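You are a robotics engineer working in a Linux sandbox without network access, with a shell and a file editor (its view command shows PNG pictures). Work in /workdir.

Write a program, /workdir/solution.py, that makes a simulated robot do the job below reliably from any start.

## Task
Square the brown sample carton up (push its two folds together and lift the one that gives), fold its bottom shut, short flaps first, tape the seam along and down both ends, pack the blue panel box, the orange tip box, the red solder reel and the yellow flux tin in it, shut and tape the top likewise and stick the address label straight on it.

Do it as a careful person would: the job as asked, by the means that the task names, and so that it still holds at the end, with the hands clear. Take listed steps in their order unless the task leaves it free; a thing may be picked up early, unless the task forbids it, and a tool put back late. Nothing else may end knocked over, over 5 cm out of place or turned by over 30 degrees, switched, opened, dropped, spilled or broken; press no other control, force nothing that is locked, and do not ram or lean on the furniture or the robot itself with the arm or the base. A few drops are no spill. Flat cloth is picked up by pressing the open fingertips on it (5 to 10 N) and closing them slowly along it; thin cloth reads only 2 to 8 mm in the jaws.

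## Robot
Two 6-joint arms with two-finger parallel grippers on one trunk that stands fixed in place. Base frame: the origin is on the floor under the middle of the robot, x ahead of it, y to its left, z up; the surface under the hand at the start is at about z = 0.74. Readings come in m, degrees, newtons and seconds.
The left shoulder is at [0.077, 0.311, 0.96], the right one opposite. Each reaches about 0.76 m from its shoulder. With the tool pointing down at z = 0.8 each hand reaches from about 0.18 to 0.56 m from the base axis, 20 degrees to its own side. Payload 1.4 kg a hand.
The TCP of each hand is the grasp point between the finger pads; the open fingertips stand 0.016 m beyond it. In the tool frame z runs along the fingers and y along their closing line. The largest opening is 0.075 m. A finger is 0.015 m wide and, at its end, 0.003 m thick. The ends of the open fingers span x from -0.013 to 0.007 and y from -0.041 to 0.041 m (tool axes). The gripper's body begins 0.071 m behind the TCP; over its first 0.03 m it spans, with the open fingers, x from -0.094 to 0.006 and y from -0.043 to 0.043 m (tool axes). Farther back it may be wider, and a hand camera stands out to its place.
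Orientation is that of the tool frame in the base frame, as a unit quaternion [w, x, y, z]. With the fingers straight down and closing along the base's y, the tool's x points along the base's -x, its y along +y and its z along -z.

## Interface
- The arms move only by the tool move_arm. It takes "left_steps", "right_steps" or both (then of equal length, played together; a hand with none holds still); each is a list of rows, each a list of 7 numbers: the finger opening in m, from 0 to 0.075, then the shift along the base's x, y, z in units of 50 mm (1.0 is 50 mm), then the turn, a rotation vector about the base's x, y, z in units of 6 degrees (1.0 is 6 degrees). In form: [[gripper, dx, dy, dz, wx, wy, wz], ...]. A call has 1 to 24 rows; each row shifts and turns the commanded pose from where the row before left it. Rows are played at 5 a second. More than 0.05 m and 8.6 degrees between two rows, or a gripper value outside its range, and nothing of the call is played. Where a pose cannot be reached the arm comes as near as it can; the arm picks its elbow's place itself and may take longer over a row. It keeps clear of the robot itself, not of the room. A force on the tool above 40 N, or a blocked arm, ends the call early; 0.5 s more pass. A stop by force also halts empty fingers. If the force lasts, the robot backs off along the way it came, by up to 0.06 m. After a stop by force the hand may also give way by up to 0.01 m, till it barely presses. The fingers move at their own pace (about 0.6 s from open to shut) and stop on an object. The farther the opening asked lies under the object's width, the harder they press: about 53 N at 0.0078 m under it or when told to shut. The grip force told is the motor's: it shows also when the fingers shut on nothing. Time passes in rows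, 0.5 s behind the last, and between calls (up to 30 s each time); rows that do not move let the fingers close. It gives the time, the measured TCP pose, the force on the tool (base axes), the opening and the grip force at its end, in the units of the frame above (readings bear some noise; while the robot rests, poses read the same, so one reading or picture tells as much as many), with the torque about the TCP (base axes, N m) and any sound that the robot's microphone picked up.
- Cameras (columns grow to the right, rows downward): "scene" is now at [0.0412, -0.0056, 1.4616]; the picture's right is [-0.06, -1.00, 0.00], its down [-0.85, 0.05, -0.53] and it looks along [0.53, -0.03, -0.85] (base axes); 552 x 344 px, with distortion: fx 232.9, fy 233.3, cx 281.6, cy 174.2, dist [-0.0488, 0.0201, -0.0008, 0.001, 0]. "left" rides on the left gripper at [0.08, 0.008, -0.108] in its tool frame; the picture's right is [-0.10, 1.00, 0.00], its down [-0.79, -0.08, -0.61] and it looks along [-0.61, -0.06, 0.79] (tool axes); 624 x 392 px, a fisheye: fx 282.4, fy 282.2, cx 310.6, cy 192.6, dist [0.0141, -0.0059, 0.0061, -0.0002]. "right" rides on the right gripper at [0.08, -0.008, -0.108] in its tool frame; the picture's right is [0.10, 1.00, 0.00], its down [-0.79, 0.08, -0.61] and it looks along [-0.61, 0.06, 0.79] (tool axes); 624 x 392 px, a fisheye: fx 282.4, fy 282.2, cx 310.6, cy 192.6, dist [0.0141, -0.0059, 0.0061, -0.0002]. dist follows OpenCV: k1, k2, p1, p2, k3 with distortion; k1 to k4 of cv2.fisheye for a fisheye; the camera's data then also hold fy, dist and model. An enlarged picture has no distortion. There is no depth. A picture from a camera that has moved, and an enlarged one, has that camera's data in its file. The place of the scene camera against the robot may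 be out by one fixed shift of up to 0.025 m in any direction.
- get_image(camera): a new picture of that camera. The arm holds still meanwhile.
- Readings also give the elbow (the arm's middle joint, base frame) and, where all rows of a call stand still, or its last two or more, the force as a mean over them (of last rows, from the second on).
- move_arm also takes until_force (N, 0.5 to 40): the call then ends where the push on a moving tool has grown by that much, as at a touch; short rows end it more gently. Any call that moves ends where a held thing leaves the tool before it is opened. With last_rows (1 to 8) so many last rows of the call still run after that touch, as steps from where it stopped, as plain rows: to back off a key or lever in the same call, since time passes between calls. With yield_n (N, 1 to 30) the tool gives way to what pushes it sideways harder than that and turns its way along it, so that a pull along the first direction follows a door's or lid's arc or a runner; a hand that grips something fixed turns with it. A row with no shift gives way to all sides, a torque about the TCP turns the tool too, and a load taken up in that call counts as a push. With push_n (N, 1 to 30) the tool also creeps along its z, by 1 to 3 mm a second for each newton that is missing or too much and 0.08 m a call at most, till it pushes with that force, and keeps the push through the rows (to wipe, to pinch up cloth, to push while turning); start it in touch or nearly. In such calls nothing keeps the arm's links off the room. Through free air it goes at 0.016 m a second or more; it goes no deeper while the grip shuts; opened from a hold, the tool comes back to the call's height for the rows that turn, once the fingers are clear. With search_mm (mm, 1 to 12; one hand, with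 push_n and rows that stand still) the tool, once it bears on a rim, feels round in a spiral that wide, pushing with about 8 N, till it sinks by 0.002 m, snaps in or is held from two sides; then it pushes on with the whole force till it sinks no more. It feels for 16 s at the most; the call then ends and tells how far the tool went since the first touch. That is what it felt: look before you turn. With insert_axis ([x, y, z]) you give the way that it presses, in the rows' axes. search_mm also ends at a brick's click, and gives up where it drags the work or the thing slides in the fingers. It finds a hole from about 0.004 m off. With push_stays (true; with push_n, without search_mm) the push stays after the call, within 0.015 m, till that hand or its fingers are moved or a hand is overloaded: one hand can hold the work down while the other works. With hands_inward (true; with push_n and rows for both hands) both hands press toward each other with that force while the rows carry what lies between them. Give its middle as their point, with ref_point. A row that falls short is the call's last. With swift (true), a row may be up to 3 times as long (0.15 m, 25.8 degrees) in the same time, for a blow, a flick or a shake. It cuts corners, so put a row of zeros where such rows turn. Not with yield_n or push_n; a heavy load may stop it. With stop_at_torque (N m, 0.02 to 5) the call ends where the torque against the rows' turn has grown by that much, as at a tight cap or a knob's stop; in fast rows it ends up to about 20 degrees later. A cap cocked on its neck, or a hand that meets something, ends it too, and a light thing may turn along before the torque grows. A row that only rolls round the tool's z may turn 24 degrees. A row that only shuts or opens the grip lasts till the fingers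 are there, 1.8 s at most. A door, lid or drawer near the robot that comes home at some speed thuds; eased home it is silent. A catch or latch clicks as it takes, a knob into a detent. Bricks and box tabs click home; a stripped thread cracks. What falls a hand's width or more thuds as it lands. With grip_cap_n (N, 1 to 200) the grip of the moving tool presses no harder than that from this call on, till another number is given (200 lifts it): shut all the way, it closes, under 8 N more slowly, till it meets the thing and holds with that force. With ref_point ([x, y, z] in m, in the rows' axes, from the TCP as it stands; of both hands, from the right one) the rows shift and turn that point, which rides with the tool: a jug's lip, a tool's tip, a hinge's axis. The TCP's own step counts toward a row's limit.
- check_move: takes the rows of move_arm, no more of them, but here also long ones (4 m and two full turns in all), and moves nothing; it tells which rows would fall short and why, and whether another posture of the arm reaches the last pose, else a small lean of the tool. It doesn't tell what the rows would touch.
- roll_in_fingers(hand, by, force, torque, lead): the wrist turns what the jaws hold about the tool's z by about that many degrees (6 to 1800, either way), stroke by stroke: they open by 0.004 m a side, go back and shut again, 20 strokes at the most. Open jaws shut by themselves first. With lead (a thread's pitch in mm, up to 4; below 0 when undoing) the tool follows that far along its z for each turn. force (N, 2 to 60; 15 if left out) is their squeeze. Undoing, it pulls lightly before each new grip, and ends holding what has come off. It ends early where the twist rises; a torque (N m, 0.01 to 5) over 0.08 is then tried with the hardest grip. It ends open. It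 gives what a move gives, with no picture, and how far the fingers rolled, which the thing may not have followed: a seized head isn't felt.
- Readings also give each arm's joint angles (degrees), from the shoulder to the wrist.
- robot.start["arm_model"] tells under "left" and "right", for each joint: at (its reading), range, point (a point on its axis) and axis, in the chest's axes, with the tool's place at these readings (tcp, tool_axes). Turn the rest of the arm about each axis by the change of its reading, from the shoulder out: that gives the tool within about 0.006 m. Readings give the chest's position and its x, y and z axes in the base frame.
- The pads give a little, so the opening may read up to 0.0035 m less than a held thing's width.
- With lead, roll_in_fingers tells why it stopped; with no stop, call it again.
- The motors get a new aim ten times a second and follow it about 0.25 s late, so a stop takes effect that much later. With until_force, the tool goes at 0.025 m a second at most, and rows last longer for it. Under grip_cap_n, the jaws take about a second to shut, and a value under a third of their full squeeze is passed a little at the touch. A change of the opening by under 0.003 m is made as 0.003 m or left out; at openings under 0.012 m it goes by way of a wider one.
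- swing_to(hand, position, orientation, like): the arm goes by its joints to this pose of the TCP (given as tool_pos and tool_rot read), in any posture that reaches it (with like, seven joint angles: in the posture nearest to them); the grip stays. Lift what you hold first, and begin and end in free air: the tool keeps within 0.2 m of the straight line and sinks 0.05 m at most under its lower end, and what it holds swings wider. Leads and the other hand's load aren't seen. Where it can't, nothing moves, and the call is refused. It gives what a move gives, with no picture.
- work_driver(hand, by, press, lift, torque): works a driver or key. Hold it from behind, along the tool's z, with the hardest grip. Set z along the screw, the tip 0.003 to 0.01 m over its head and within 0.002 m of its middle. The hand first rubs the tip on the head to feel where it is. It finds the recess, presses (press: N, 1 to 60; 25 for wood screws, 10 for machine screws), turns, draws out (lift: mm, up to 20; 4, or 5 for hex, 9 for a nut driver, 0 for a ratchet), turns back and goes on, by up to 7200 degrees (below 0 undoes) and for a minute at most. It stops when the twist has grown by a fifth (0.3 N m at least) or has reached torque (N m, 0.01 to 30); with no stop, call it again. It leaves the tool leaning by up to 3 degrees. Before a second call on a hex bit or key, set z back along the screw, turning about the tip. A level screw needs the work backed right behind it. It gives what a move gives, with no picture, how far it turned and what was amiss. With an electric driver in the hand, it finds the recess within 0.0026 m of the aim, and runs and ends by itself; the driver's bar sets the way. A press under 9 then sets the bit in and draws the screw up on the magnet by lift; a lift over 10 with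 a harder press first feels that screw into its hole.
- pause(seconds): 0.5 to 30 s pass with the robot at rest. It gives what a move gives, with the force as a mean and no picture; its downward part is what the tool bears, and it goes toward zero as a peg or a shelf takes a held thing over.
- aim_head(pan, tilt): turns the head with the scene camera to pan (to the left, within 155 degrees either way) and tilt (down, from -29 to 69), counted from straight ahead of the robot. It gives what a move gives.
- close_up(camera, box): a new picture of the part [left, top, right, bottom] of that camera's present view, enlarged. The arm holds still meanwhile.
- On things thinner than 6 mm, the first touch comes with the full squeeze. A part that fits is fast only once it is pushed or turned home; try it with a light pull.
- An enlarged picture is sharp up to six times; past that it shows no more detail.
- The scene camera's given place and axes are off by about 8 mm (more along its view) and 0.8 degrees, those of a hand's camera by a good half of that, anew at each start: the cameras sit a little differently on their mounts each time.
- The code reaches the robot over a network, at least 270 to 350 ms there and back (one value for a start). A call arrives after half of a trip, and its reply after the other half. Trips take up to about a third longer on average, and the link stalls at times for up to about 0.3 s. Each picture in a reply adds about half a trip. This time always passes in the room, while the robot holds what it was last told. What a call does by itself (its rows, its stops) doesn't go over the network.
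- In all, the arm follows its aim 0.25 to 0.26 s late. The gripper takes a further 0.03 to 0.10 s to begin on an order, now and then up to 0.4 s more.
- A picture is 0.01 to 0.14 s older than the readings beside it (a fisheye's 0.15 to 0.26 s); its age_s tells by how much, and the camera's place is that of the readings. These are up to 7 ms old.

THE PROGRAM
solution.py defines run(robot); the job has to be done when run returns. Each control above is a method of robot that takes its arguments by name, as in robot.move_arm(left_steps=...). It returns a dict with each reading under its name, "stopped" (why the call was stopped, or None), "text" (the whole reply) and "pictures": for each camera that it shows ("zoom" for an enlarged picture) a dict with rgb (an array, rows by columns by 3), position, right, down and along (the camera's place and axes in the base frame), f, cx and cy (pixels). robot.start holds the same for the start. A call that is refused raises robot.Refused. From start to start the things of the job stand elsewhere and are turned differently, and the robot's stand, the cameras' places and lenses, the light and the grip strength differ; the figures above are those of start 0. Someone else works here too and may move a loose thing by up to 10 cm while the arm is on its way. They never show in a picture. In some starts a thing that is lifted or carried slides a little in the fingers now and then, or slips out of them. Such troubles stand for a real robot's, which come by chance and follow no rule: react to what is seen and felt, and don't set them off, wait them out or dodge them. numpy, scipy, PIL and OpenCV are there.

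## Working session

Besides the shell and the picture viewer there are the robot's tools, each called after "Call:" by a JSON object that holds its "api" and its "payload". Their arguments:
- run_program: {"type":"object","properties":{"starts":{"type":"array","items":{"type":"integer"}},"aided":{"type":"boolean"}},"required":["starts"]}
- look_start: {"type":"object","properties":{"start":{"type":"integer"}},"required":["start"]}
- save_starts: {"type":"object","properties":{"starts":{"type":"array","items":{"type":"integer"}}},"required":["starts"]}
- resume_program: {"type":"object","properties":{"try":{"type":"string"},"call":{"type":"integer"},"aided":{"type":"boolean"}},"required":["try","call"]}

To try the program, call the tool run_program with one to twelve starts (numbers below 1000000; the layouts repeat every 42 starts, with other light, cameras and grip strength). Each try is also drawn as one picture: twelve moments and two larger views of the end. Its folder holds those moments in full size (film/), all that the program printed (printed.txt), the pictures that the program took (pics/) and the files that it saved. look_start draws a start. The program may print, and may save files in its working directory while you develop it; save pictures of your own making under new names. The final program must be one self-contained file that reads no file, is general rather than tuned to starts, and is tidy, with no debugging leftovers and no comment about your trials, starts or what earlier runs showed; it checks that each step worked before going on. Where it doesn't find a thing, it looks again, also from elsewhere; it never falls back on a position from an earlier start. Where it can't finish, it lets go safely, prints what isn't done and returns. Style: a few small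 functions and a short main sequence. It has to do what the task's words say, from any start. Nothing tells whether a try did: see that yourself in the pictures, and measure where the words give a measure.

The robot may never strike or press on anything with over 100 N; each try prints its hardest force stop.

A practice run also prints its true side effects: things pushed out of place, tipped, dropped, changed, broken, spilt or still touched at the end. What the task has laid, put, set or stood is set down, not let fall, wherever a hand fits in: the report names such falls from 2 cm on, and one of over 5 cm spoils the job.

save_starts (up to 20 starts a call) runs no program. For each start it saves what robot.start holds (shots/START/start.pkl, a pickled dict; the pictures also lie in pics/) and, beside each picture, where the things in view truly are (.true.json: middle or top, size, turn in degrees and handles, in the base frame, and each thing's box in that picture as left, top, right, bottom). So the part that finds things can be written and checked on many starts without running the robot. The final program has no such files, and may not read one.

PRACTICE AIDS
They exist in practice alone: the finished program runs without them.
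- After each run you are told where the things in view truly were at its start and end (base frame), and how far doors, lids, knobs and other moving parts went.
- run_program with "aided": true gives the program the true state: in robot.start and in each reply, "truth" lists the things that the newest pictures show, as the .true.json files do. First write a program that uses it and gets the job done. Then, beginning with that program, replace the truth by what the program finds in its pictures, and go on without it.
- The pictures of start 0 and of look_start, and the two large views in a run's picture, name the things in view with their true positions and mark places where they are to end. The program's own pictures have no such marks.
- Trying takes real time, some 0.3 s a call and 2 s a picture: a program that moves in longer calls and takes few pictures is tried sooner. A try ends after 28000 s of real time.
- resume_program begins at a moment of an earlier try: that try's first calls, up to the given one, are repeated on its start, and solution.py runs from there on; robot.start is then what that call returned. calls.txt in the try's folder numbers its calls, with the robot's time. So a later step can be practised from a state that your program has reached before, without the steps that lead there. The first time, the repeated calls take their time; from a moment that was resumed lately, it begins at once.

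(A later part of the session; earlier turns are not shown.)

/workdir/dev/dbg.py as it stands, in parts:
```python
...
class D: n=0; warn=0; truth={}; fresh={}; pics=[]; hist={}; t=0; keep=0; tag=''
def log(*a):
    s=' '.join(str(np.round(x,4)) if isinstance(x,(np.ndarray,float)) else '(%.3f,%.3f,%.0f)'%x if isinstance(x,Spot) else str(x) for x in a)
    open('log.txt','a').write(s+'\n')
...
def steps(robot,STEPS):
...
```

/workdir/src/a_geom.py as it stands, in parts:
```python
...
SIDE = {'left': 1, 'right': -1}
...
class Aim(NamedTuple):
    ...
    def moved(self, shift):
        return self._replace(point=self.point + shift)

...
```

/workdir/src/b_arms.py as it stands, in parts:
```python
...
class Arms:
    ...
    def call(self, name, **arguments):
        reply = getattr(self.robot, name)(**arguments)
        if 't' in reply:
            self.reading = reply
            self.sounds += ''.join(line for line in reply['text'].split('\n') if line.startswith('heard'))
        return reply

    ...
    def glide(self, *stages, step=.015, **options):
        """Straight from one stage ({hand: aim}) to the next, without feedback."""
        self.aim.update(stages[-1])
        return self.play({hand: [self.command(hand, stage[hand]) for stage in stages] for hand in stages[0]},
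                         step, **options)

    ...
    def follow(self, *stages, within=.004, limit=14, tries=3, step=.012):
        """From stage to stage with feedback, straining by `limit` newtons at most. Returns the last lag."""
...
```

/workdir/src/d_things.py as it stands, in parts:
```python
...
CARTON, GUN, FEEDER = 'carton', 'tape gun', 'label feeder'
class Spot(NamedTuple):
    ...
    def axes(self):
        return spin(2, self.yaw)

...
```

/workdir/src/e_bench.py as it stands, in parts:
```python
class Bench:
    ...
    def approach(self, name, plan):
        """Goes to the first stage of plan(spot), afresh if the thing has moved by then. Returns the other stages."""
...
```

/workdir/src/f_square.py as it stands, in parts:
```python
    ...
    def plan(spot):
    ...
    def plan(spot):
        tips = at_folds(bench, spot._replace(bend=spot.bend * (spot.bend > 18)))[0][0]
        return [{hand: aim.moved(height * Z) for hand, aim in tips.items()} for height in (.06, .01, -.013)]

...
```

```bash
cd /workdir && dev/lg 060 survey 40
```

```text
runs/060_start1
== survey call 30 t=47
#31 t=47 find carton (0.504,0.065,-90,0) err 1,-3,1 tilt 0 lw=2
#34 t=63 find carton (0.504,0.065,-91,0) err 2,-3,1 tilt 0 lw=2
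#37 t=73 find carton (0.428,0.029,-83,0) err 0,-3,0 tilt 0 lw=2
== lay call 37 t=73
#38 t=73 find carton (0.428,0.029,-83,0) err 0,-3,0 tilt 0 lw=2
#41 t=82 find carton (0.418,0.103,-83,2) err -2,-4,0 tilt 0 lw=2
#80 t=181 find carton (0.446,-0.002,-78,92) tilt None lw=93
== square call 80 t=181
#83 t=190 find carton (0.446,-0.003,-78,93) tilt None lw=93
#87 t=203 find carton (0.432,0.006,-86,38) err -45,-13,0 tilt 0 lw=76
== stand call 87 t=203
#90 t=208 find carton (0.432,0.006,-86,50) err -45,-13,0 tilt 0 lw=76
#94 t=216 find carton (0.459,0.037,-90,56) err -45,0,0 tilt 0 lw=88
#97 t=220 find carton (0.459,0.037,-90,56) err -45,0,0 tilt 0 lw=88
#102 t=230 find carton (0.454,0.000,-94,62) err -49,-13,-2 tilt 0 lw=73
== bring call 102 t=230
real 227 sim 230 calls 102
runs/060_start12
== survey call 30 t=43
#31 t=43 find carton (0.419,-0.037,-99,0) err 1,3,1 tilt 0
#34 t=58 find carton (0.420,-0.036,-99,0) err 2,4,0 tilt 0 lw=2
#37 t=68 find carton (0.518,-0.015,-94,0) err 0,4,0 tilt 0 lw=2
== lay call 37 t=68
#38 t=68 find carton (0.519,-0.015,-94,0) err 1,5,0 tilt 0 lw=2
#41 t=81 find carton (0.524,0.065,-95,2) err 1,10,0 tilt 0 lw=2
 ! 70 move_arm ['stopped in row 3 (right hand): the force on the tool passed its limit at 40 N']
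 ! 71 move_arm ['stopped in row 10 (right hand): the force on the tool passed its limit at 40 N']
 ! 72 move_arm ['stopped in row 18 (right hand): the force on the tool passed its limit at 40 N']
 ! 74 move_arm ['stopped in row 6 (right hand): the force on the tool passed its limit at 40 N']
 ! 75 move_arm ['stopped in row 5 (right hand): the force on the tool passed its limit at 40 N']
#82 t=189 find carton (0.523,-0.022,-98,95) err 0,0,0 tilt 0 lw=92
== square call 82 t=189
#86 t=200 find carton (0.523,-0.021,-98,94) err 0,1,0 tilt 0 lw=92
#92 t=218 find carton (0.419,-0.010,-88,3) err 5,11,-3 tilt 90 lw=79
== stand call 92 t=218
== bring call 92 t=218
real 219 sim 218 calls 92
runs/060_start14
== survey call 31 t=46
#32 t=46 find carton (0.434,-0.108,-78,0) err 2,-1,0 tilt 0
 low comfort drag_flat -1.02
#35 t=62 find carton (0.434,-0.109,-78,0) err 2,-2,0 tilt 0 lw=2
#38 t=70 find carton (0.442,-0.121,-99,0) err 1,-1,0 tilt 0 lw=2
== lay call 38 t=70
#39 t=70 find carton (0.442,-0.120,-99,0) err 1,0,0 tilt 0 lw=2
#42 t=79 find carton (0.451,-0.049,-99,2) err -1,-3,0 tilt 0 lw=2
#80 t=177 find carton (0.437,-0.153,-100,94) err -1,-5,0 tilt 0 lw=93
== square call 80 t=177
#83 t=187 find carton (0.437,-0.152,-100,94) err -1,-4,0 tilt 0 lw=93
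#88 t=203 find carton (0.419,-0.037,-90,2) err 0,2,-1 tilt 90 lw=83
== stand call 88 t=203
== bring call 88 t=203
real 204 sim 203 calls 88
runs/060_start8
== survey call 30 t=43
#31 t=43 find carton (0.285,0.071,-104,0) tilt None lw=2
#34 t=57 find carton (0.286,0.072,-104,0) tilt None lw=2
#37 t=66 find carton (0.383,0.079,-92,0) tilt None lw=2
== lay call 37 t=66
#38 t=66 find carton (0.383,0.079,-92,0) tilt None lw=2
#41 t=76 find carton (0.386,0.152,-92,2) tilt None lw=2
#77 t=169 find carton (0.381,0.052,-93,92) err -1,0,0 tilt 0 lw=93
== square call 77 t=169
#80 t=176 find carton (0.381,0.055,-93,92) err -1,3,0 tilt 0 lw=93
#84 t=189 find carton (0.408,0.009,-90,1) err 1,0,0 tilt 90 lw=90
== stand call 84 t=189
== bring call 84 t=189
real 195 sim 189 calls 84
```

```bash
cd /workdir && cat > dev/x5.py <<'EOF'
def carry(bench, plan):
    stages = bench.approach(CARTON, lambda spot: plan(spot)[0]); log('score',plan(bench.spots[CARTON])[1],[ (h,np.round(stages[0][h].axes[:,2],2),np.round(stages[0][h].axes[:,0],2)) for h in SIDE])
    bench.arms.follow(stages[0]); D.verbose=2
    for s in stages[1:]: bench.arms.glide(s, step=.008)
    D.verbose=0
def run(robot):
    steps(robot,[('square',square_up),('stand',stand_up)])
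EOF
dev/res 060_start1 square dev/x5.py; ls runs/060_start1/pics | tail -12
```

```text
runs/060_start1 call 80
13:55:23
106_zoom.json
106_zoom.png
111_zoom.json
111_zoom.png
114_zoom.json
114_zoom.png
119_zoom.json
119_zoom.png
122_zoom.json
122_zoom.png
128_zoom.json
128_zoom.png
```

Call:
{"api": "resume_program", "payload": {"try": "060_start1", "call": 80, "aided": true}}

```text
start 1: the program ran to its end; ended at 216 s after 23 calls; force stops 0; side effects: none; picture: runs/061_start1/film.png
truly, at the start (base frame, m): blue panel box middle [0.692, 0.183, 0.759], turned -10.0 degrees; brown sample carton inside top [0.463, 0.144, 0.818], turned -92.0 degrees; orange tip box middle [0.599, -0.431, 0.752], turned -138.0 degrees; red solder reel middle [0.619, 0.311, 0.756], turned 157.0 degrees; yellow flux tin middle [0.443, -0.392, 0.755], turned 170.0 degrees; address label middle [0.448, 0.335, 0.815], turned -90.0 degrees; brown sample carton back bottom flap middle [0.414, -0.005, 0.751], turned to 0.0 degrees (shut 90.0, open 0.0); brown sample carton back wall middle [0.501, -0.007, 0.751], turned to 178.0 degrees (shut 90.0, open 0.0); brown sample carton front bottom flap middle [0.419, 0.145, 0.742], turned to 0.0 degrees (shut 90.0, open 0.0); brown sample carton left bottom flap middle [0.424, 0.18, 0.748], turned to 0.0 degrees (shut 90.0, open 0.0); label feeder middle [0.481, 0.335, 0.777], turned -90.0 degrees; brown sample carton back top flap middle [0.587, -0.01, 0.751], turned to 0.0 degrees (shut 90.0, open 0.0); red tape gun middle [0.519, -0.256, 0.769], turned 10.0 degrees; brown sample carton left wall middle [0.506, 0.178, 0.748], turned to 2.0 degrees (shut 90.0, open 0.0); brown sample carton front top flap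 middle [0.592, 0.14, 0.742], turned to 0.0 degrees (shut 90.0, open 0.0)
truly, at the end (base frame, m): brown sample carton middle [0.485, 0.039, 0.742], turned -89.0 degrees; blue panel box middle [0.692, 0.183, 0.759], turned -10.0 degrees; brown sample carton inside top [0.443, 0.038, 0.818], turned -89.0 degrees; orange tip box middle [0.599, -0.431, 0.752], turned -138.0 degrees; red solder reel middle [0.619, 0.311, 0.756], turned 157.0 degrees; yellow flux tin middle [0.443, -0.392, 0.755], turned 170.0 degrees; address label middle [0.448, 0.335, 0.815], turned -90.0 degrees; brown sample carton left wall middle [0.484, 0.132, 0.817], turned to 75.5 degrees (shut 90.0, open 0.0); brown sample carton left bottom flap middle [0.401, 0.131, 0.817], turned to -0.0 degrees (shut 90.0, open 0.0); brown sample carton right wall middle [0.487, -0.092, 0.816], turned to 75.5 degrees (shut 90.0, open 0.0); brown sample carton right bottom flap middle [0.404, -0.093, 0.816], turned to 0.0 degrees (shut 90.0, open 0.0); brown sample carton back wall middle [0.486, 0.001, 0.891], turned to 104.5 degrees (shut 90.0, open 0.0); brown sample carton left top flap middle [0.566, 0.133, 0.817], turned to -0.0 degrees (shut 90.0, open 0.0); brown sample carton back bottom flap middle [0.399, 0.0, 0.891], turned to 0.0 degrees (shut 90.0, open 0.0); brown sample carton right top flap middle [0.569, -0.091, 0.816], turned to -0.0 degrees (shut 90.0, open 0.0); brown sample carton back top flap middle [0.572, 0.003, 0.891], turned to 0.0 degrees (shut 90.0, open 0.0)
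truly, parts that move: brown sample carton back bottom flap turns from 90 (shut) to 0 (open) degrees: 0 at the start, 0 to 0 on the way, 0 at the end; brown sample carton back wall turns from 90 (shut) to 0 (open) degrees: 178 at the start, 45 to 178 on the way, 104.5 at the end; brown sample carton front bottom flap turns from 90 (shut) to 0 (open) degrees: 0 at the start, 0 to 0.1 on the way, 0.1 at the end; brown sample carton left bottom flap turns from 90 (shut) to 0 (open) degrees: 0 at the start, 0 to 0 on the way, -0 at the end; brown sample carton back top flap turns from 90 (shut) to 0 (open) degrees: 0 at the start, 0 to 0 on the way, 0 at the end; brown sample carton left wall turns from 90 (shut) to 0 (open) degrees: 2 at the start, 2 to 135 on the way, 75.5 at the end; brown sample carton front top flap turns from 90 (shut) to 0 (open) degrees: 0 at the start, 0 to 0.1 on the way, 0.1 at the end; brown sample carton left top flap turns from 90 (shut) to 0 (open) degrees: 0 at the start, 0 to 0 on the way, -0 at the end
```

```bash
cd /workdir && dev/lg 061 - 40; dev/v 4 400 zoom
```

```text
runs/061_start1
#83 t=190 find carton (0.446,-0.003,-78,93) tilt None lw=93
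score 0.97 [('left', array([0.1 , -0.49, -0.87]), array([-0.66, -0.69, 0.31])), ('right', array([0.11, 0.54, -0.84]), array([-0.71, 0.63, 0.31]))]
#86 L [2 -3 7] [2 4 1] R [-3 4 5] [-2 -5 1] [0 0] None None lw=91
#88 L [2 -11 3] [0 1 -1] R [-8 10 -4] [0 -1 -1] [434 16] -79.0 13 lw=68
#90 L [2 -13 6] [-6 2 0] R [-7 10 1] [-2 -1 -1] [430 18] -76.0 20 lw=66
#92 L [1 -14 5] [-6 2 -1] R [-6 10 1] [-3 -3 -1] [442 22] -74.0 26 lw=66
#94 L [-1 -15 6] [-6 2 -1] R [-5 14 0] [2 -1 0] [446 27] -80.0 25 lw=63
#96 L [-4 -15 6] [-2 1 0] R [-3 14 2] [5 0 0] [455 23] -86.0 22 lw=63
#98 L [-3 -15 7] [0 0 1] R [-3 14 5] [0 -1 0] [484 21] -89.0 14 lw=62
#100 L [0 -4 0] [0 0 1] R [1 1 -2] [1 0 0] [485 39] -89.0 0 lw=75
#102 L [-1 -3 -6] [-1 0 0] R [-1 1 -6] [0 0 0] [485 39] -89.0 0 lw=75
#103 t=215 find carton (0.438,0.007,-90,66) err -47,-13,0 tilt 0 lw=75
== stand call 103 t=215
real 33 sim 215 calls 103
```

View /workdir/view/a.png

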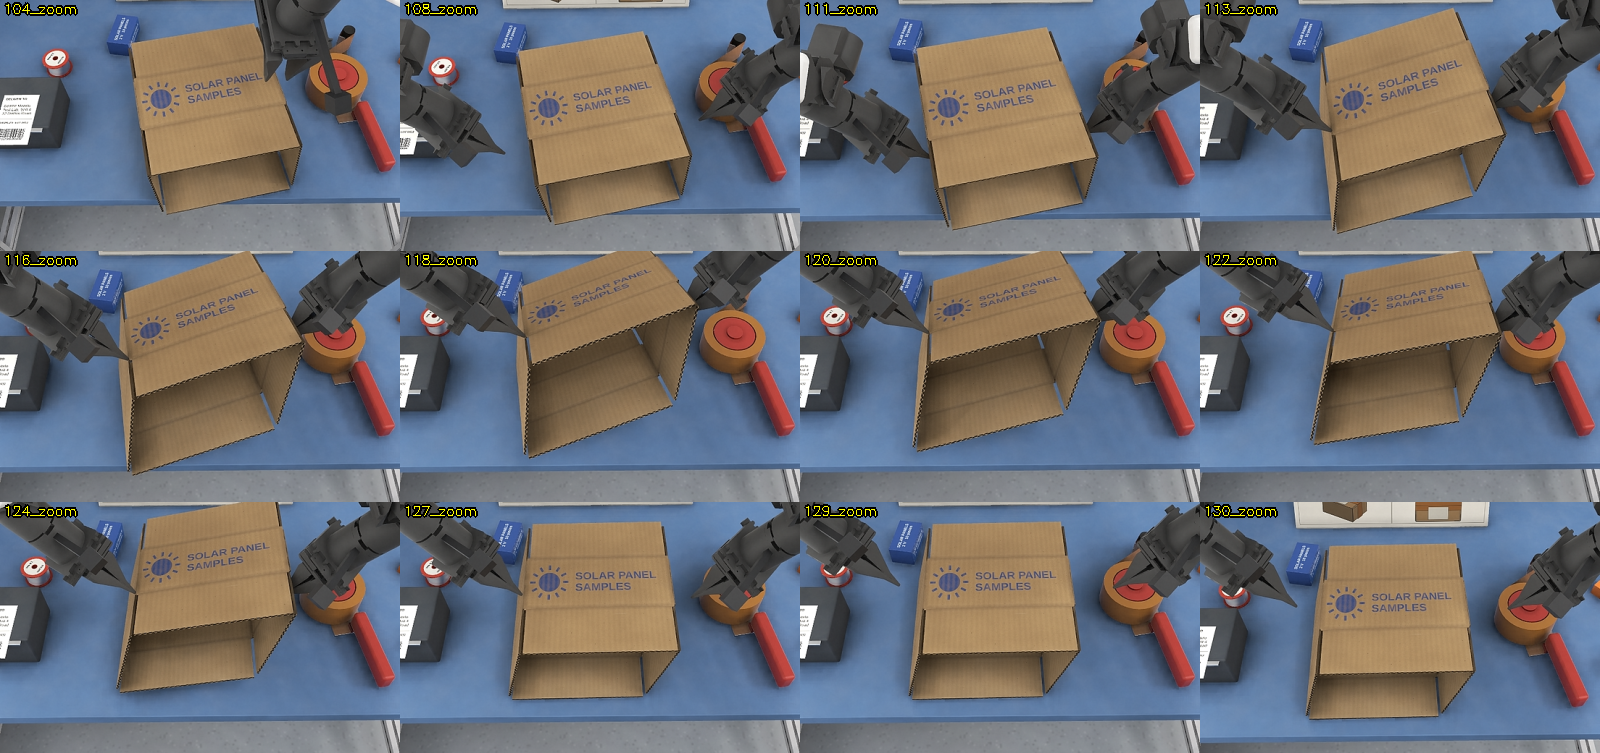

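```bash
cd /workdir && cat > dev/x5.py <<'EOF'
def carry(bench, plan):
    stages = bench.approach(CARTON, lambda spot: plan(spot)[0])
    bench.arms.follow(stages[0]); D.verbose=2
    A,B=stages[1:3]
    for p in (0,.1,.2,.3,.45,.6,.8):
        bench.arms.glide({h:A[h].moved(p*(B[h].point-A[h].point)) for h in SIDE}, step=.008)
        if p in(0,.3,.6):
            for h in SIDE: bench.arms.call('get_image',camera=h)
    D.verbose=0; raise Trouble
def run(robot):
    steps(robot,[('square',square_up),('stand',stand_up)])
EOF
dev/res 060_start1 square dev/x5.py
```

```text
runs/060_start1 call 80
13:59:41
```

Call:
{"api": "resume_program", "payload": {"try": "060_start1", "call": 80, "aided": true}}

```text
start 1: the program ran to its end; ended at 210 s after 24 calls; force stops 0; side effects: so carton right is still touched; so carton left is still touched; picture: runs/062_start1/film.png
truly, at the start (base frame, m): blue panel box middle [0.692, 0.183, 0.759], turned -10.0 degrees; brown sample carton inside top [0.463, 0.144, 0.818], turned -92.0 degrees; orange tip box middle [0.599, -0.431, 0.752], turned -138.0 degrees; red solder reel middle [0.619, 0.311, 0.756], turned 157.0 degrees; yellow flux tin middle [0.443, -0.392, 0.755], turned 170.0 degrees; address label middle [0.448, 0.335, 0.815], turned -90.0 degrees; brown sample carton back bottom flap middle [0.414, -0.005, 0.751], turned to 0.0 degrees (shut 90.0, open 0.0); brown sample carton back wall middle [0.501, -0.007, 0.751], turned to 178.0 degrees (shut 90.0, open 0.0); brown sample carton front bottom flap middle [0.419, 0.145, 0.742], turned to 0.0 degrees (shut 90.0, open 0.0); brown sample carton left bottom flap middle [0.424, 0.18, 0.748], turned to 0.0 degrees (shut 90.0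, open 0.0); label feeder middle [0.481, 0.335, 0.777], turned -90.0 degrees; brown sample carton back top flap middle [0.587, -0.01, 0.751], turned to 0.0 degrees (shut 90.0, open 0.0); red tape gun middle [0.519, -0.256, 0.769], turned 10.0 degrees; brown sample carton left wall middle [0.506, 0.178, 0.748], turned to 2.0 degrees (shut 90.0, open 0.0); brown sample carton front top flap middle [0.592, 0.14, 0.742], turned to 0.0 degrees (shut 90.0, open 0.0)
truly, at the end (base frame, m): brown sample carton middle [0.439, 0.019, 0.765], turned -79.0 degrees; blue panel box middle [0.692, 0.183, 0.759], turned -10.0 degrees; orange tip box middle [0.599, -0.431, 0.752], turned -138.0 degrees; red solder reel middle [0.619, 0.311, 0.756], turned 157.0 degrees; yellow flux tin middle [0.443, -0.392, 0.755], turned 170.0 degrees; address label middle [0.448, 0.335, 0.815], turned -90.0 degrees; brown sample carton right wall middle [0.462, -0.102, 0.863], turned to 66.4 degrees (shut 90.0, open 0.0); brown sample carton right bottom flap middle [0.381, -0.118, 0.863], turned to 0.0 degrees (shut 90.0, open 0.0); brown sample carton left wall middle [0.421, 0.113, 0.817], turned to 66.4 degrees (shut 90.0, open 0.0); brown sample carton left bottom flap middle [0.34, 0.097, 0.817], turned to -0.0 degrees (shut 90.0, open 0.0); brown sample carton back wall middle [0.444, -0.009, 0.916], turned to 113.6 degrees (shut 90.0, open 0.0); brown sample carton right top flap middle [0.543, -0.087, 0.863], turned to 0.0 degrees (shut 90.0, open 0.0); brown sample carton back bottom flap middle [0.359, -0.025, 0.916], turned to 0.0 degrees (shut 90.0, open 0.0); brown sample carton left top flap middle [0.502, 0.128, 0.817], turned to -0.0 degrees (shut 90.0, open 0.0); brown sample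 carton back top flap middle [0.529, 0.007, 0.916], turned to 0.0 degrees (shut 90.0, open 0.0); brown sample carton front bottom flap middle [0.354, 0.003, 0.765], turned to 0.1 degrees (shut 90.0, open 0.0)
truly, parts that move: brown sample carton back bottom flap turns from 90 (shut) to 0 (open) degrees: 0 at the start, 0 to 0 on the way, 0 at the end; brown sample carton back wall turns from 90 (shut) to 0 (open) degrees: 178 at the start, 87 to 178 on the way, 113.6 at the end; brown sample carton front bottom flap turns from 90 (shut) to 0 (open) degrees: 0 at the start, 0 to 0.1 on the way, 0.1 at the end; brown sample carton left bottom flap turns from 90 (shut) to 0 (open) degrees: 0 at the start, 0 to 0 on the way, -0 at the end; brown sample carton back top flap turns from 90 (shut) to 0 (open) degrees: 0 at the start, 0 to 0 on the way, 0 at the end; brown sample carton left wall turns from 90 (shut) to 0 (open) degrees: 2 at the start, 2 to 93 on the way, 66.4 at the end; brown sample carton front top flap turns from 90 (shut) to 0 (open) degrees: 0 at the start, 0 to 0 on the way, 0 at the end; brown sample carton right wall turns from 90 (shut) to 0 (open) degrees: 93 at the start, 66.4 to 93 on the way, 66.4 at the end
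```

```bash
cd /workdir && dev/lg 062 - 40; dev/v 2 620 'left|right'
```

```text
runs/062_start1
#83 t=190 find carton (0.446,-0.002,-78,92) err -1,2,0 tilt 0 lw=93
#86 L [2 -3 6] [-5 4 2] R [-3 5 5] [1 -5 1] [447 -3] -78.0 0 lw=92
#90 L [1 -5 0] [0 2 0] R [-5 4 -3] [1 -4 0] [441 11] -79.0 1 lw=80
#92 L [3 -6 2] [1 3 0] R [-8 6 -4] [0 -2 -1] [439 16] -79.0 2 lw=73
#94 L [5 -8 3] [1 1 -1] R [-8 6 -5] [-2 -2 -2] [439 18] -79.0 5 lw=71
#98 L [5 -9 3] [0 0 -1] R [-8 9 -4] [0 -1 -2] [439 19] -79.0 8 lw=68
#100 L [5 -10 3] [-1 2 0] R [-8 10 -3] [-3 0 0] [439 19] -79.0 11 lw=66
#104 L [5 -10 3] [-4 2 0] R [-9 11 -3] [-3 -1 -1] [439 19] -79.0 12 lw=66
 tip_over(bench, (-.036, .0785), .177, .159, goal)
 carry(bench, plan)
 D.verbose=0; raise Trouble
 ^^^^^^^^^^^^^
<run_path>.Trouble
real 31 sim 209 calls 104
```

View /workdir/view/a.png

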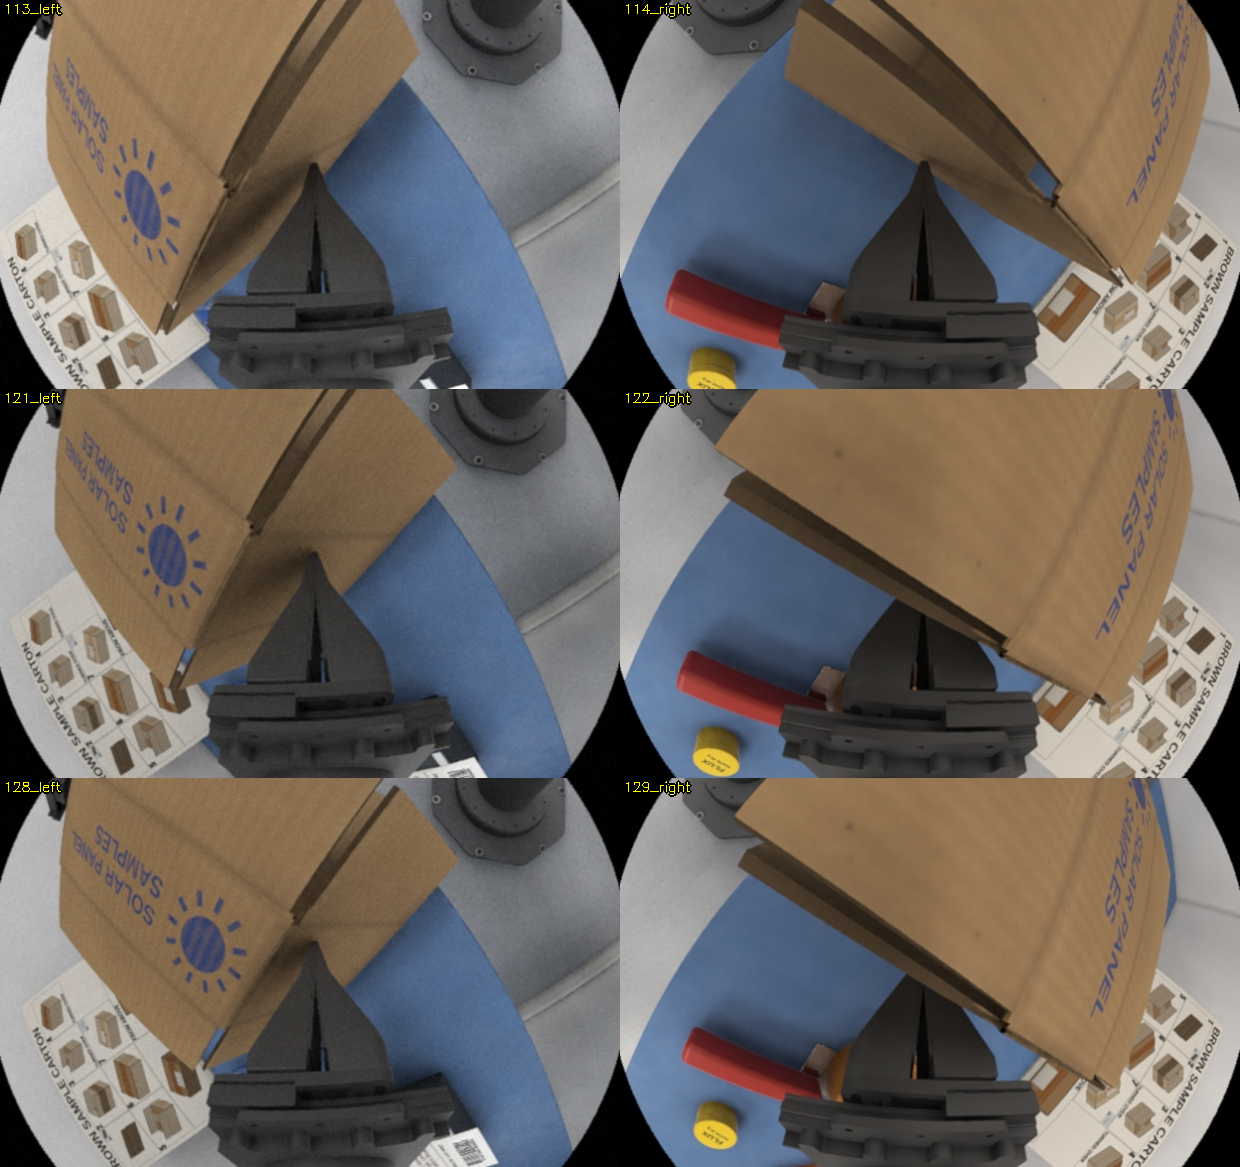

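```bash
cd /workdir && cat dev/lib.py dev/offline.py | head -60
```

```text
import glob,pickle,sys,time
for f in sorted(glob.glob('/workdir/src/*.py'))+['/workdir/dev/dbg.py']: exec(compile(open(f).read(),f,'exec'))
PAL=np.array([(200,140,80),(255,0,0),(128,128,128),(90,150,200),(20,80,150),(0,140,255),(0,0,255),(0,255,255),(0,0,0),(255,255,255)],np.uint8)
def pics(pat): return [(d,pickle.load(open(d+'/pics.pkl','rb'))) for d in sorted(glob.glob('/workdir/runs/'+pat))]
def overlay(v,looks,K=1,im=None,col=(0,255,0)):
    im=cv2.resize(v.picture['rgb'][...,::-1],None,fx=K,fy=K) if im is None else im
    for c,S in looks:
        for s in S: cv2.polylines(im,[cv2.convexHull(np.clip((v.project(s)+.5)*K,-1e4,1e4).astype(np.int32))],True,col)
    return im
def tile(ims,cols,w,h=None):
    h=h or w*5//8; ims=[cv2.resize(i,(w,h),interpolation=cv2.INTER_AREA) for i in ims]; ims+=[ims[0]*0]*(-len(ims)%cols)
    cv2.imwrite('/workdir/view/a.png',np.vstack([np.hstack(ims[i:i+cols]) for i in range(0,len(ims),cols)]))
exec(open('/workdir/dev/lib.py').read())
import json,os
os.makedirs('/tmp/fake',exist_ok=True); os.chdir('/tmp/fake')
def truth(s):
    o={}
    for c in ('left','right','scene'):
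        d=json.load(open(f'/workdir/shots/{s}/pics/000_{c}.true.json'))
        for t in d['things']: o[t['name'].replace('brown sample carton','C')]=t
    return o
exec(open('/workdir/dev/fake.py').read().split("if __name__")[0].replace("S={}; exec(open('/workdir/solution.py').read(),S);","S=globals();"))
SCORES=[]
class Dry(Bench):
    def __init__(s,n):
        T=truth(n); s.arms=Arms(Fake(n)); s.kinds={GUN:Gun(),CARTON:Flat(),FEEDER:Feeder(),**ITEMS}; s.n=n
        if 'C' not in T: t=T['C inside']; T['C']=dict(centre=Spot(*t['top'][:2],t['yaw']).at(0,.042),yaw=t['yaw'])
        if 'red tape gun' not in T: T['red tape gun']=dict(centre=(.369,-.356),yaw=10)
        s.spots={k:true_spot(k,T) for k in s.kinds}; g=s.spots[GUN]; s.near=max(.18,g.x-.195); far=g.x+.5; s.back=far-.21; s.left=g.y+.865; s.right=g.y-.32
        s.furniture=[Box(vec(s.near+.35,0,TABLE-.1),vec(.36,1,.1)),Box(vec(far,(s.left+s.right)/2,.9),vec(.21,.24,.16)),Box(vec(.5,s.left+.22,1),vec(1,.2,1))]
        s.park()
    def find(s,name): return s.spots[name]
_tog=together
def together(*a,**k):
    r=_tog(*a,**k); SCORES.append(r[1]); return r
def F(s): return '(%.2f,%.2f,%.0f)'%s[:3]
```

```bash
cd /workdir && ls && wc -l src/*.py && cat src/a_geom.py
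```

```text
__pycache__
dev
pics
runs
shots
solution.py
src
start0
view
  252 src/a_geom.py
  169 src/b_arms.py
  147 src/c_see.py
  135 src/d_things.py
  156 src/e_bench.py
  168 src/f_square.py
   79 src/g_carry.py
 1106 total
"""Squares up, tapes, packs and labels the sample carton with two arms.

Lengths are in metres and angles in degrees, in the robot's base frame.
"""
from itertools import product
from typing import NamedTuple

import cv2
import numpy as np
from scipy.optimize import least_squares


# ---------------------------------------------------------------- geometry

X, Y, Z = np.eye(3)
NONE = np.zeros(3)
SIDE = {'left': 1, 'right': -1}
OTHER = {'left': 'right', 'right': 'left'}
TABLE = .74


class Trouble(Exception):
    """A step could not be done."""


def vec(*values):
    return np.array(values, float)


def norm(v):
    return float(np.linalg.norm(v))


def unit(v):
    return v / norm(v)


def sin(angle):
    return np.sin(np.radians(angle))


def cos(angle):
    return np.cos(np.radians(angle))


def wrap(angle, period=360):
    return (angle + period / 2) % period - period / 2


def heading(angle):
    return vec(cos(angle), sin(angle), 0)


def angle_of(x, y):
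    return np.degrees(np.arctan2(y, x))


def rot(axis, angle):
    return cv2.Rodrigues(unit(axis) * np.radians(angle))[0]


def rotvec(matrix):
    return cv2.Rodrigues(np.ascontiguousarray(matrix))[0].ravel()


def from_quaternion(q):
    return cv2.Rodrigues(2 * np.arctan2(norm(q[1:]), q[0]) * unit(vec(*q[1:]) + 1e-12))[0]


def to_quaternion(matrix):
    turn = rotvec(matrix) + 1e-12
    return [float(np.cos(norm(turn) / 2)), *map(float, unit(turn) * np.sin(norm(turn) / 2))]


def frame(z, x):
    """Axes with this z, and an x as near to the given one as can be."""
    z = unit(z)
    x = unit(x - z * (x @ z))
    return np.column_stack([x, np.cross(z, x), z])


def leaning(x, tilt=0, toward=None, lean=0):
    """A tool that points down, its camera on side x; the tip is tilted away from x, and leant toward a side."""
    axes = rot(np.cross(Z, x), tilt) @ frame(-Z, x)
    return axes if toward is None else rot(np.cross(toward, Z), lean) @ axes


class Box(NamedTuple):
    middle: np.ndarray
    half: np.ndarray
    axes: np.ndarray = np.eye(3)

    def corners(self):
        signs = np.array([[i, j, k] for i in (-1, 1) for j in (-1, 1) for k in (-1, 1)])
        return self.middle + (signs * self.half) @ self.axes.T

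    def gap(self, balls):
        """Distance from the box of each ball (x, y, z, radius); below 0 where they overlap."""
        out = np.abs((balls[..., :3] - self.middle) @ self.axes) - self.half
        return np.linalg.norm(np.maximum(out, 0), axis=-1) + np.minimum(out.max(-1), 0) - balls[..., 3]


def beads(a, b, radius, count):
    return np.c_[np.linspace(a, b, count), np.broadcast_to(radius, count)]


def placed(balls, origin, axes):
    centres = np.einsum('...ij,nj->...ni', axes, balls[:, :3]) + origin[..., None, :]
    return np.concatenate([centres, np.broadcast_to(balls[:, 3:], (*centres.shape[:-1], 1))], -1)


# ---------------------------------------------------------------- the arms' build

LOW = vec(-148, -88, 16, -88, 2, -118)
HIGH = vec(173, 118, 175, 88, 178, 118)
STIFFNESS = vec(80, 80, 80, 10, 10, 10)         # N m per radian
FRICTION = vec(1, 1, 1, .15, .15, .15)          # N m
TIP = vec(0, 0, .016)                           # the fingertips, in the tool's frame
TRUNK = [Box(vec(0, 0, .8), vec(.155, .4, .105)), Box(vec(0, 0, 1.25), vec(.05, .05, .35))]


class Aim(NamedTuple):
    """Where a point that rides with the tool is to be, the force that it is to press with, and the drag to expect."""
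    point: np.ndarray
    axes: np.ndarray
    grip: float = 0.
    at: np.ndarray = TIP
    push: np.ndarray = NONE
    drag: np.ndarray = NONE

    @property
    def tcp(self):
        return self.point - self.axes @ self.at

    def moved(self, shift):
        return self._replace(point=self.point + shift)

    def pressing(self, push, drag=NONE):
        return self._replace(push=push, drag=drag)

    def opened(self, grip):
        return self._replace(grip=grip)


def touching(point, axes, toward):
    """Shut fingertips with that corner on the point which is foremost in this direction."""
    return Aim(point, axes, 0., TIP + vec(.007, .003, 0) * np.clip(3 * toward @ axes, -1, 1))


def spin(axis, angles):
    """Rotations about the axis with this index, for an array of angles."""
    i, j = (axis + 1) % 3, (axis + 2) % 3
    out = np.zeros((*np.shape(angles), 3, 3))
    out[..., axis, axis] = 1
    out[..., i, i] = out[..., j, j] = cos(angles)
    out[..., j, i] = sin(angles)
    out[..., i, j] = -out[..., j, i]
    return out


def forward(hand, q):
    """TCP, tool axes, and the points that outline the links, at joint angles q."""
    s = SIDE[hand]
    axes = spin(2, -s * q[..., 0])
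    shoulder = vec(.06, .3 * s, .96) + .02 * axes[..., 0]
    axes = axes @ spin(1, q[..., 1])
    elbow = shoulder + .264 * axes[..., 2]
    fore = axes @ spin(1, q[..., 2] - 90)
    pitch = elbow + fore @ vec(.245, 0, .06)
    axes = fore @ spin(1, q[..., 3])
    wrist = pitch + .074 * axes[..., 0]
    outline = shoulder, elbow, elbow + .05 * fore[..., 2], pitch, wrist, wrist + .04 * axes[..., 2]
    axes = axes @ spin(2, s * (q[..., 4] - 90)) @ spin(0, -s * q[..., 5])
    return wrist + axes @ vec(.1663, 0, -.044), axes @ np.array([Z, Y, -X]), outline


def inverse(hand, tcp, axes):
    """Joint angles for poses, whether in their range or not; the arm is stretched where it is too far."""
    s = SIDE[hand]
    wrist = tcp - axes @ vec(.044, 0, .1663) - vec(.06, .3 * s, .96)
    yaw = angle_of(wrist[..., 0], wrist[..., 1])
    axes = spin(2, -yaw) @ axes
    side = np.degrees(np.arcsin(np.clip(axes[..., 1, 2], -1, 1)))
    pitch = wrap(angle_of(axes[..., 0, 2], -axes[..., 2, 2]) - 90) + 90
    rest = spin(2, -side) @ spin(1, -pitch) @ axes
    roll = angle_of(rest[..., 1, 1], rest[..., 2, 1])
    out, up = np.hypot(wrist[..., 0], wrist[..., 1]) - .02 - .074 * cos(pitch), wrist[..., 2] + .074 * sin(pitch)
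    reach = np.hypot(out, up)
    bend = np.arccos(np.clip((.264 ** 2 + reach ** 2 - .245 ** 2 - .06 ** 2) / (.528 * reach), -1, 1))
    upper = angle_of(up, out) - np.degrees(bend)
    lower = angle_of(out - .264 * sin(upper), .264 * cos(upper) - up) + angle_of(.245, .06)
    return np.stack([-s * yaw, upper, wrap(lower - upper) + 90, wrap(pitch - lower), 90 + s * side, -s * roll], -1)


def joints(hand, aim):
    return inverse(hand, aim.tcp, aim.axes)


def jacobian(hand, q, at):
    tcp, axes, _ = forward(hand, q + np.vstack([np.zeros(6), .01 * np.eye(6)]))
    points = tcp + axes @ at
    turns = (axes[1:] @ axes[0].T)[:, (2, 0, 1), (1, 2, 0)]
    return np.c_[points[1:] - points[0], turns].T / np.radians(.01)


def hand_balls(width):
    """The gripper and its camera as balls, in the tool's frame."""
    parts = [beads((-.044, 0, -.11), (-.044, 0, -.166), .04, 3), beads((0, 0, -.135), (.07, 0, -.128), .01, 4),
             vec(.091, 0, -.122, .02)]
    thick = np.linspace(.003, .013, 7)
    for s in (1, -1):
        y = s * width / 2
        parts += [beads((.004, y + s * .002, .013), (-.005, y + s * .013, -.06), thick, 7),
                  beads((-.005, y + s * .002, .013), (-.08, y + s * .013, -.06), thick, 7),
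                  beads((-.012, s * .025, -.088), (-.076, s * .025, -.088), .02, 4)]
    return np.vstack(parts)


def arm_balls(hand, q, tool_balls):
    """An arm with the balls that ride on its tool, at joint angles q."""
    tcp, axes, (shoulder, elbow, crook, pitch, wrist, motor) = forward(hand, q)
    centres = np.concatenate([np.linspace(shoulder, elbow, 6, axis=-2)[..., 2:, :],
                              np.linspace(crook, pitch, 7, axis=-2), np.stack([wrist, motor], -2)], -2)
    links = np.concatenate([centres, np.full((*centres.shape[:-1], 1), .046)], -1)
    return np.concatenate([links, placed(tool_balls, tcp, axes)], -2)


def comfort(hand, aims, obstacles, load=None):
    """For each aim, 1 where the arm has ample room there and in its joints, and about 0 where it has none."""
    q = inverse(hand, np.array([aim.tcp for aim in aims]), np.array([aim.axes for aim in aims]))
    tool = hand_balls(aims[0].grip)
    need = np.minimum(.2 * (TIP[2] - tool[:, 2]), .022)
    if load is not None:
        tool, need = np.vstack([tool, load]), np.r_[need, np.full(len(load), .012)]
    balls = arm_balls(hand, q, tool)
    need = np.r_[np.full(balls.shape[1] - len(need), .03), need]
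    room = np.min([(box.gap(balls) + .004) / (need + .004) for box in obstacles + TRUNK], (0, 2))
    return np.minimum(np.minimum(room, 1), np.minimum(q - LOW, HIGH - q).min(-1) / 14)


def easiest(hand, way, obstacles, *ranges, load=None):
    """The most comfortable way(hand, *style), a list of aims, and its score; a range's first values are preferred."""
    ways = [way(hand, *style) for style in product(*ranges)]
    scores = comfort(hand, sum(ways, []), obstacles, load).reshape(len(ways), -1).min(1)
    scores -= .03 * np.sum(list(product(*(range(len(values)) for values in ranges))), 1)
    return ways[scores.argmax()], scores.max()


def together(way, obstacles, *ranges):
    """The easiest ways of both hands as stages ({hand: aim}), and the worse score."""
    ways, scores = zip(*(easiest(hand, way, obstacles, *ranges) for hand in SIDE))
    return [dict(zip(SIDE, aims)) for aims in zip(*ways)], min(scores)
```

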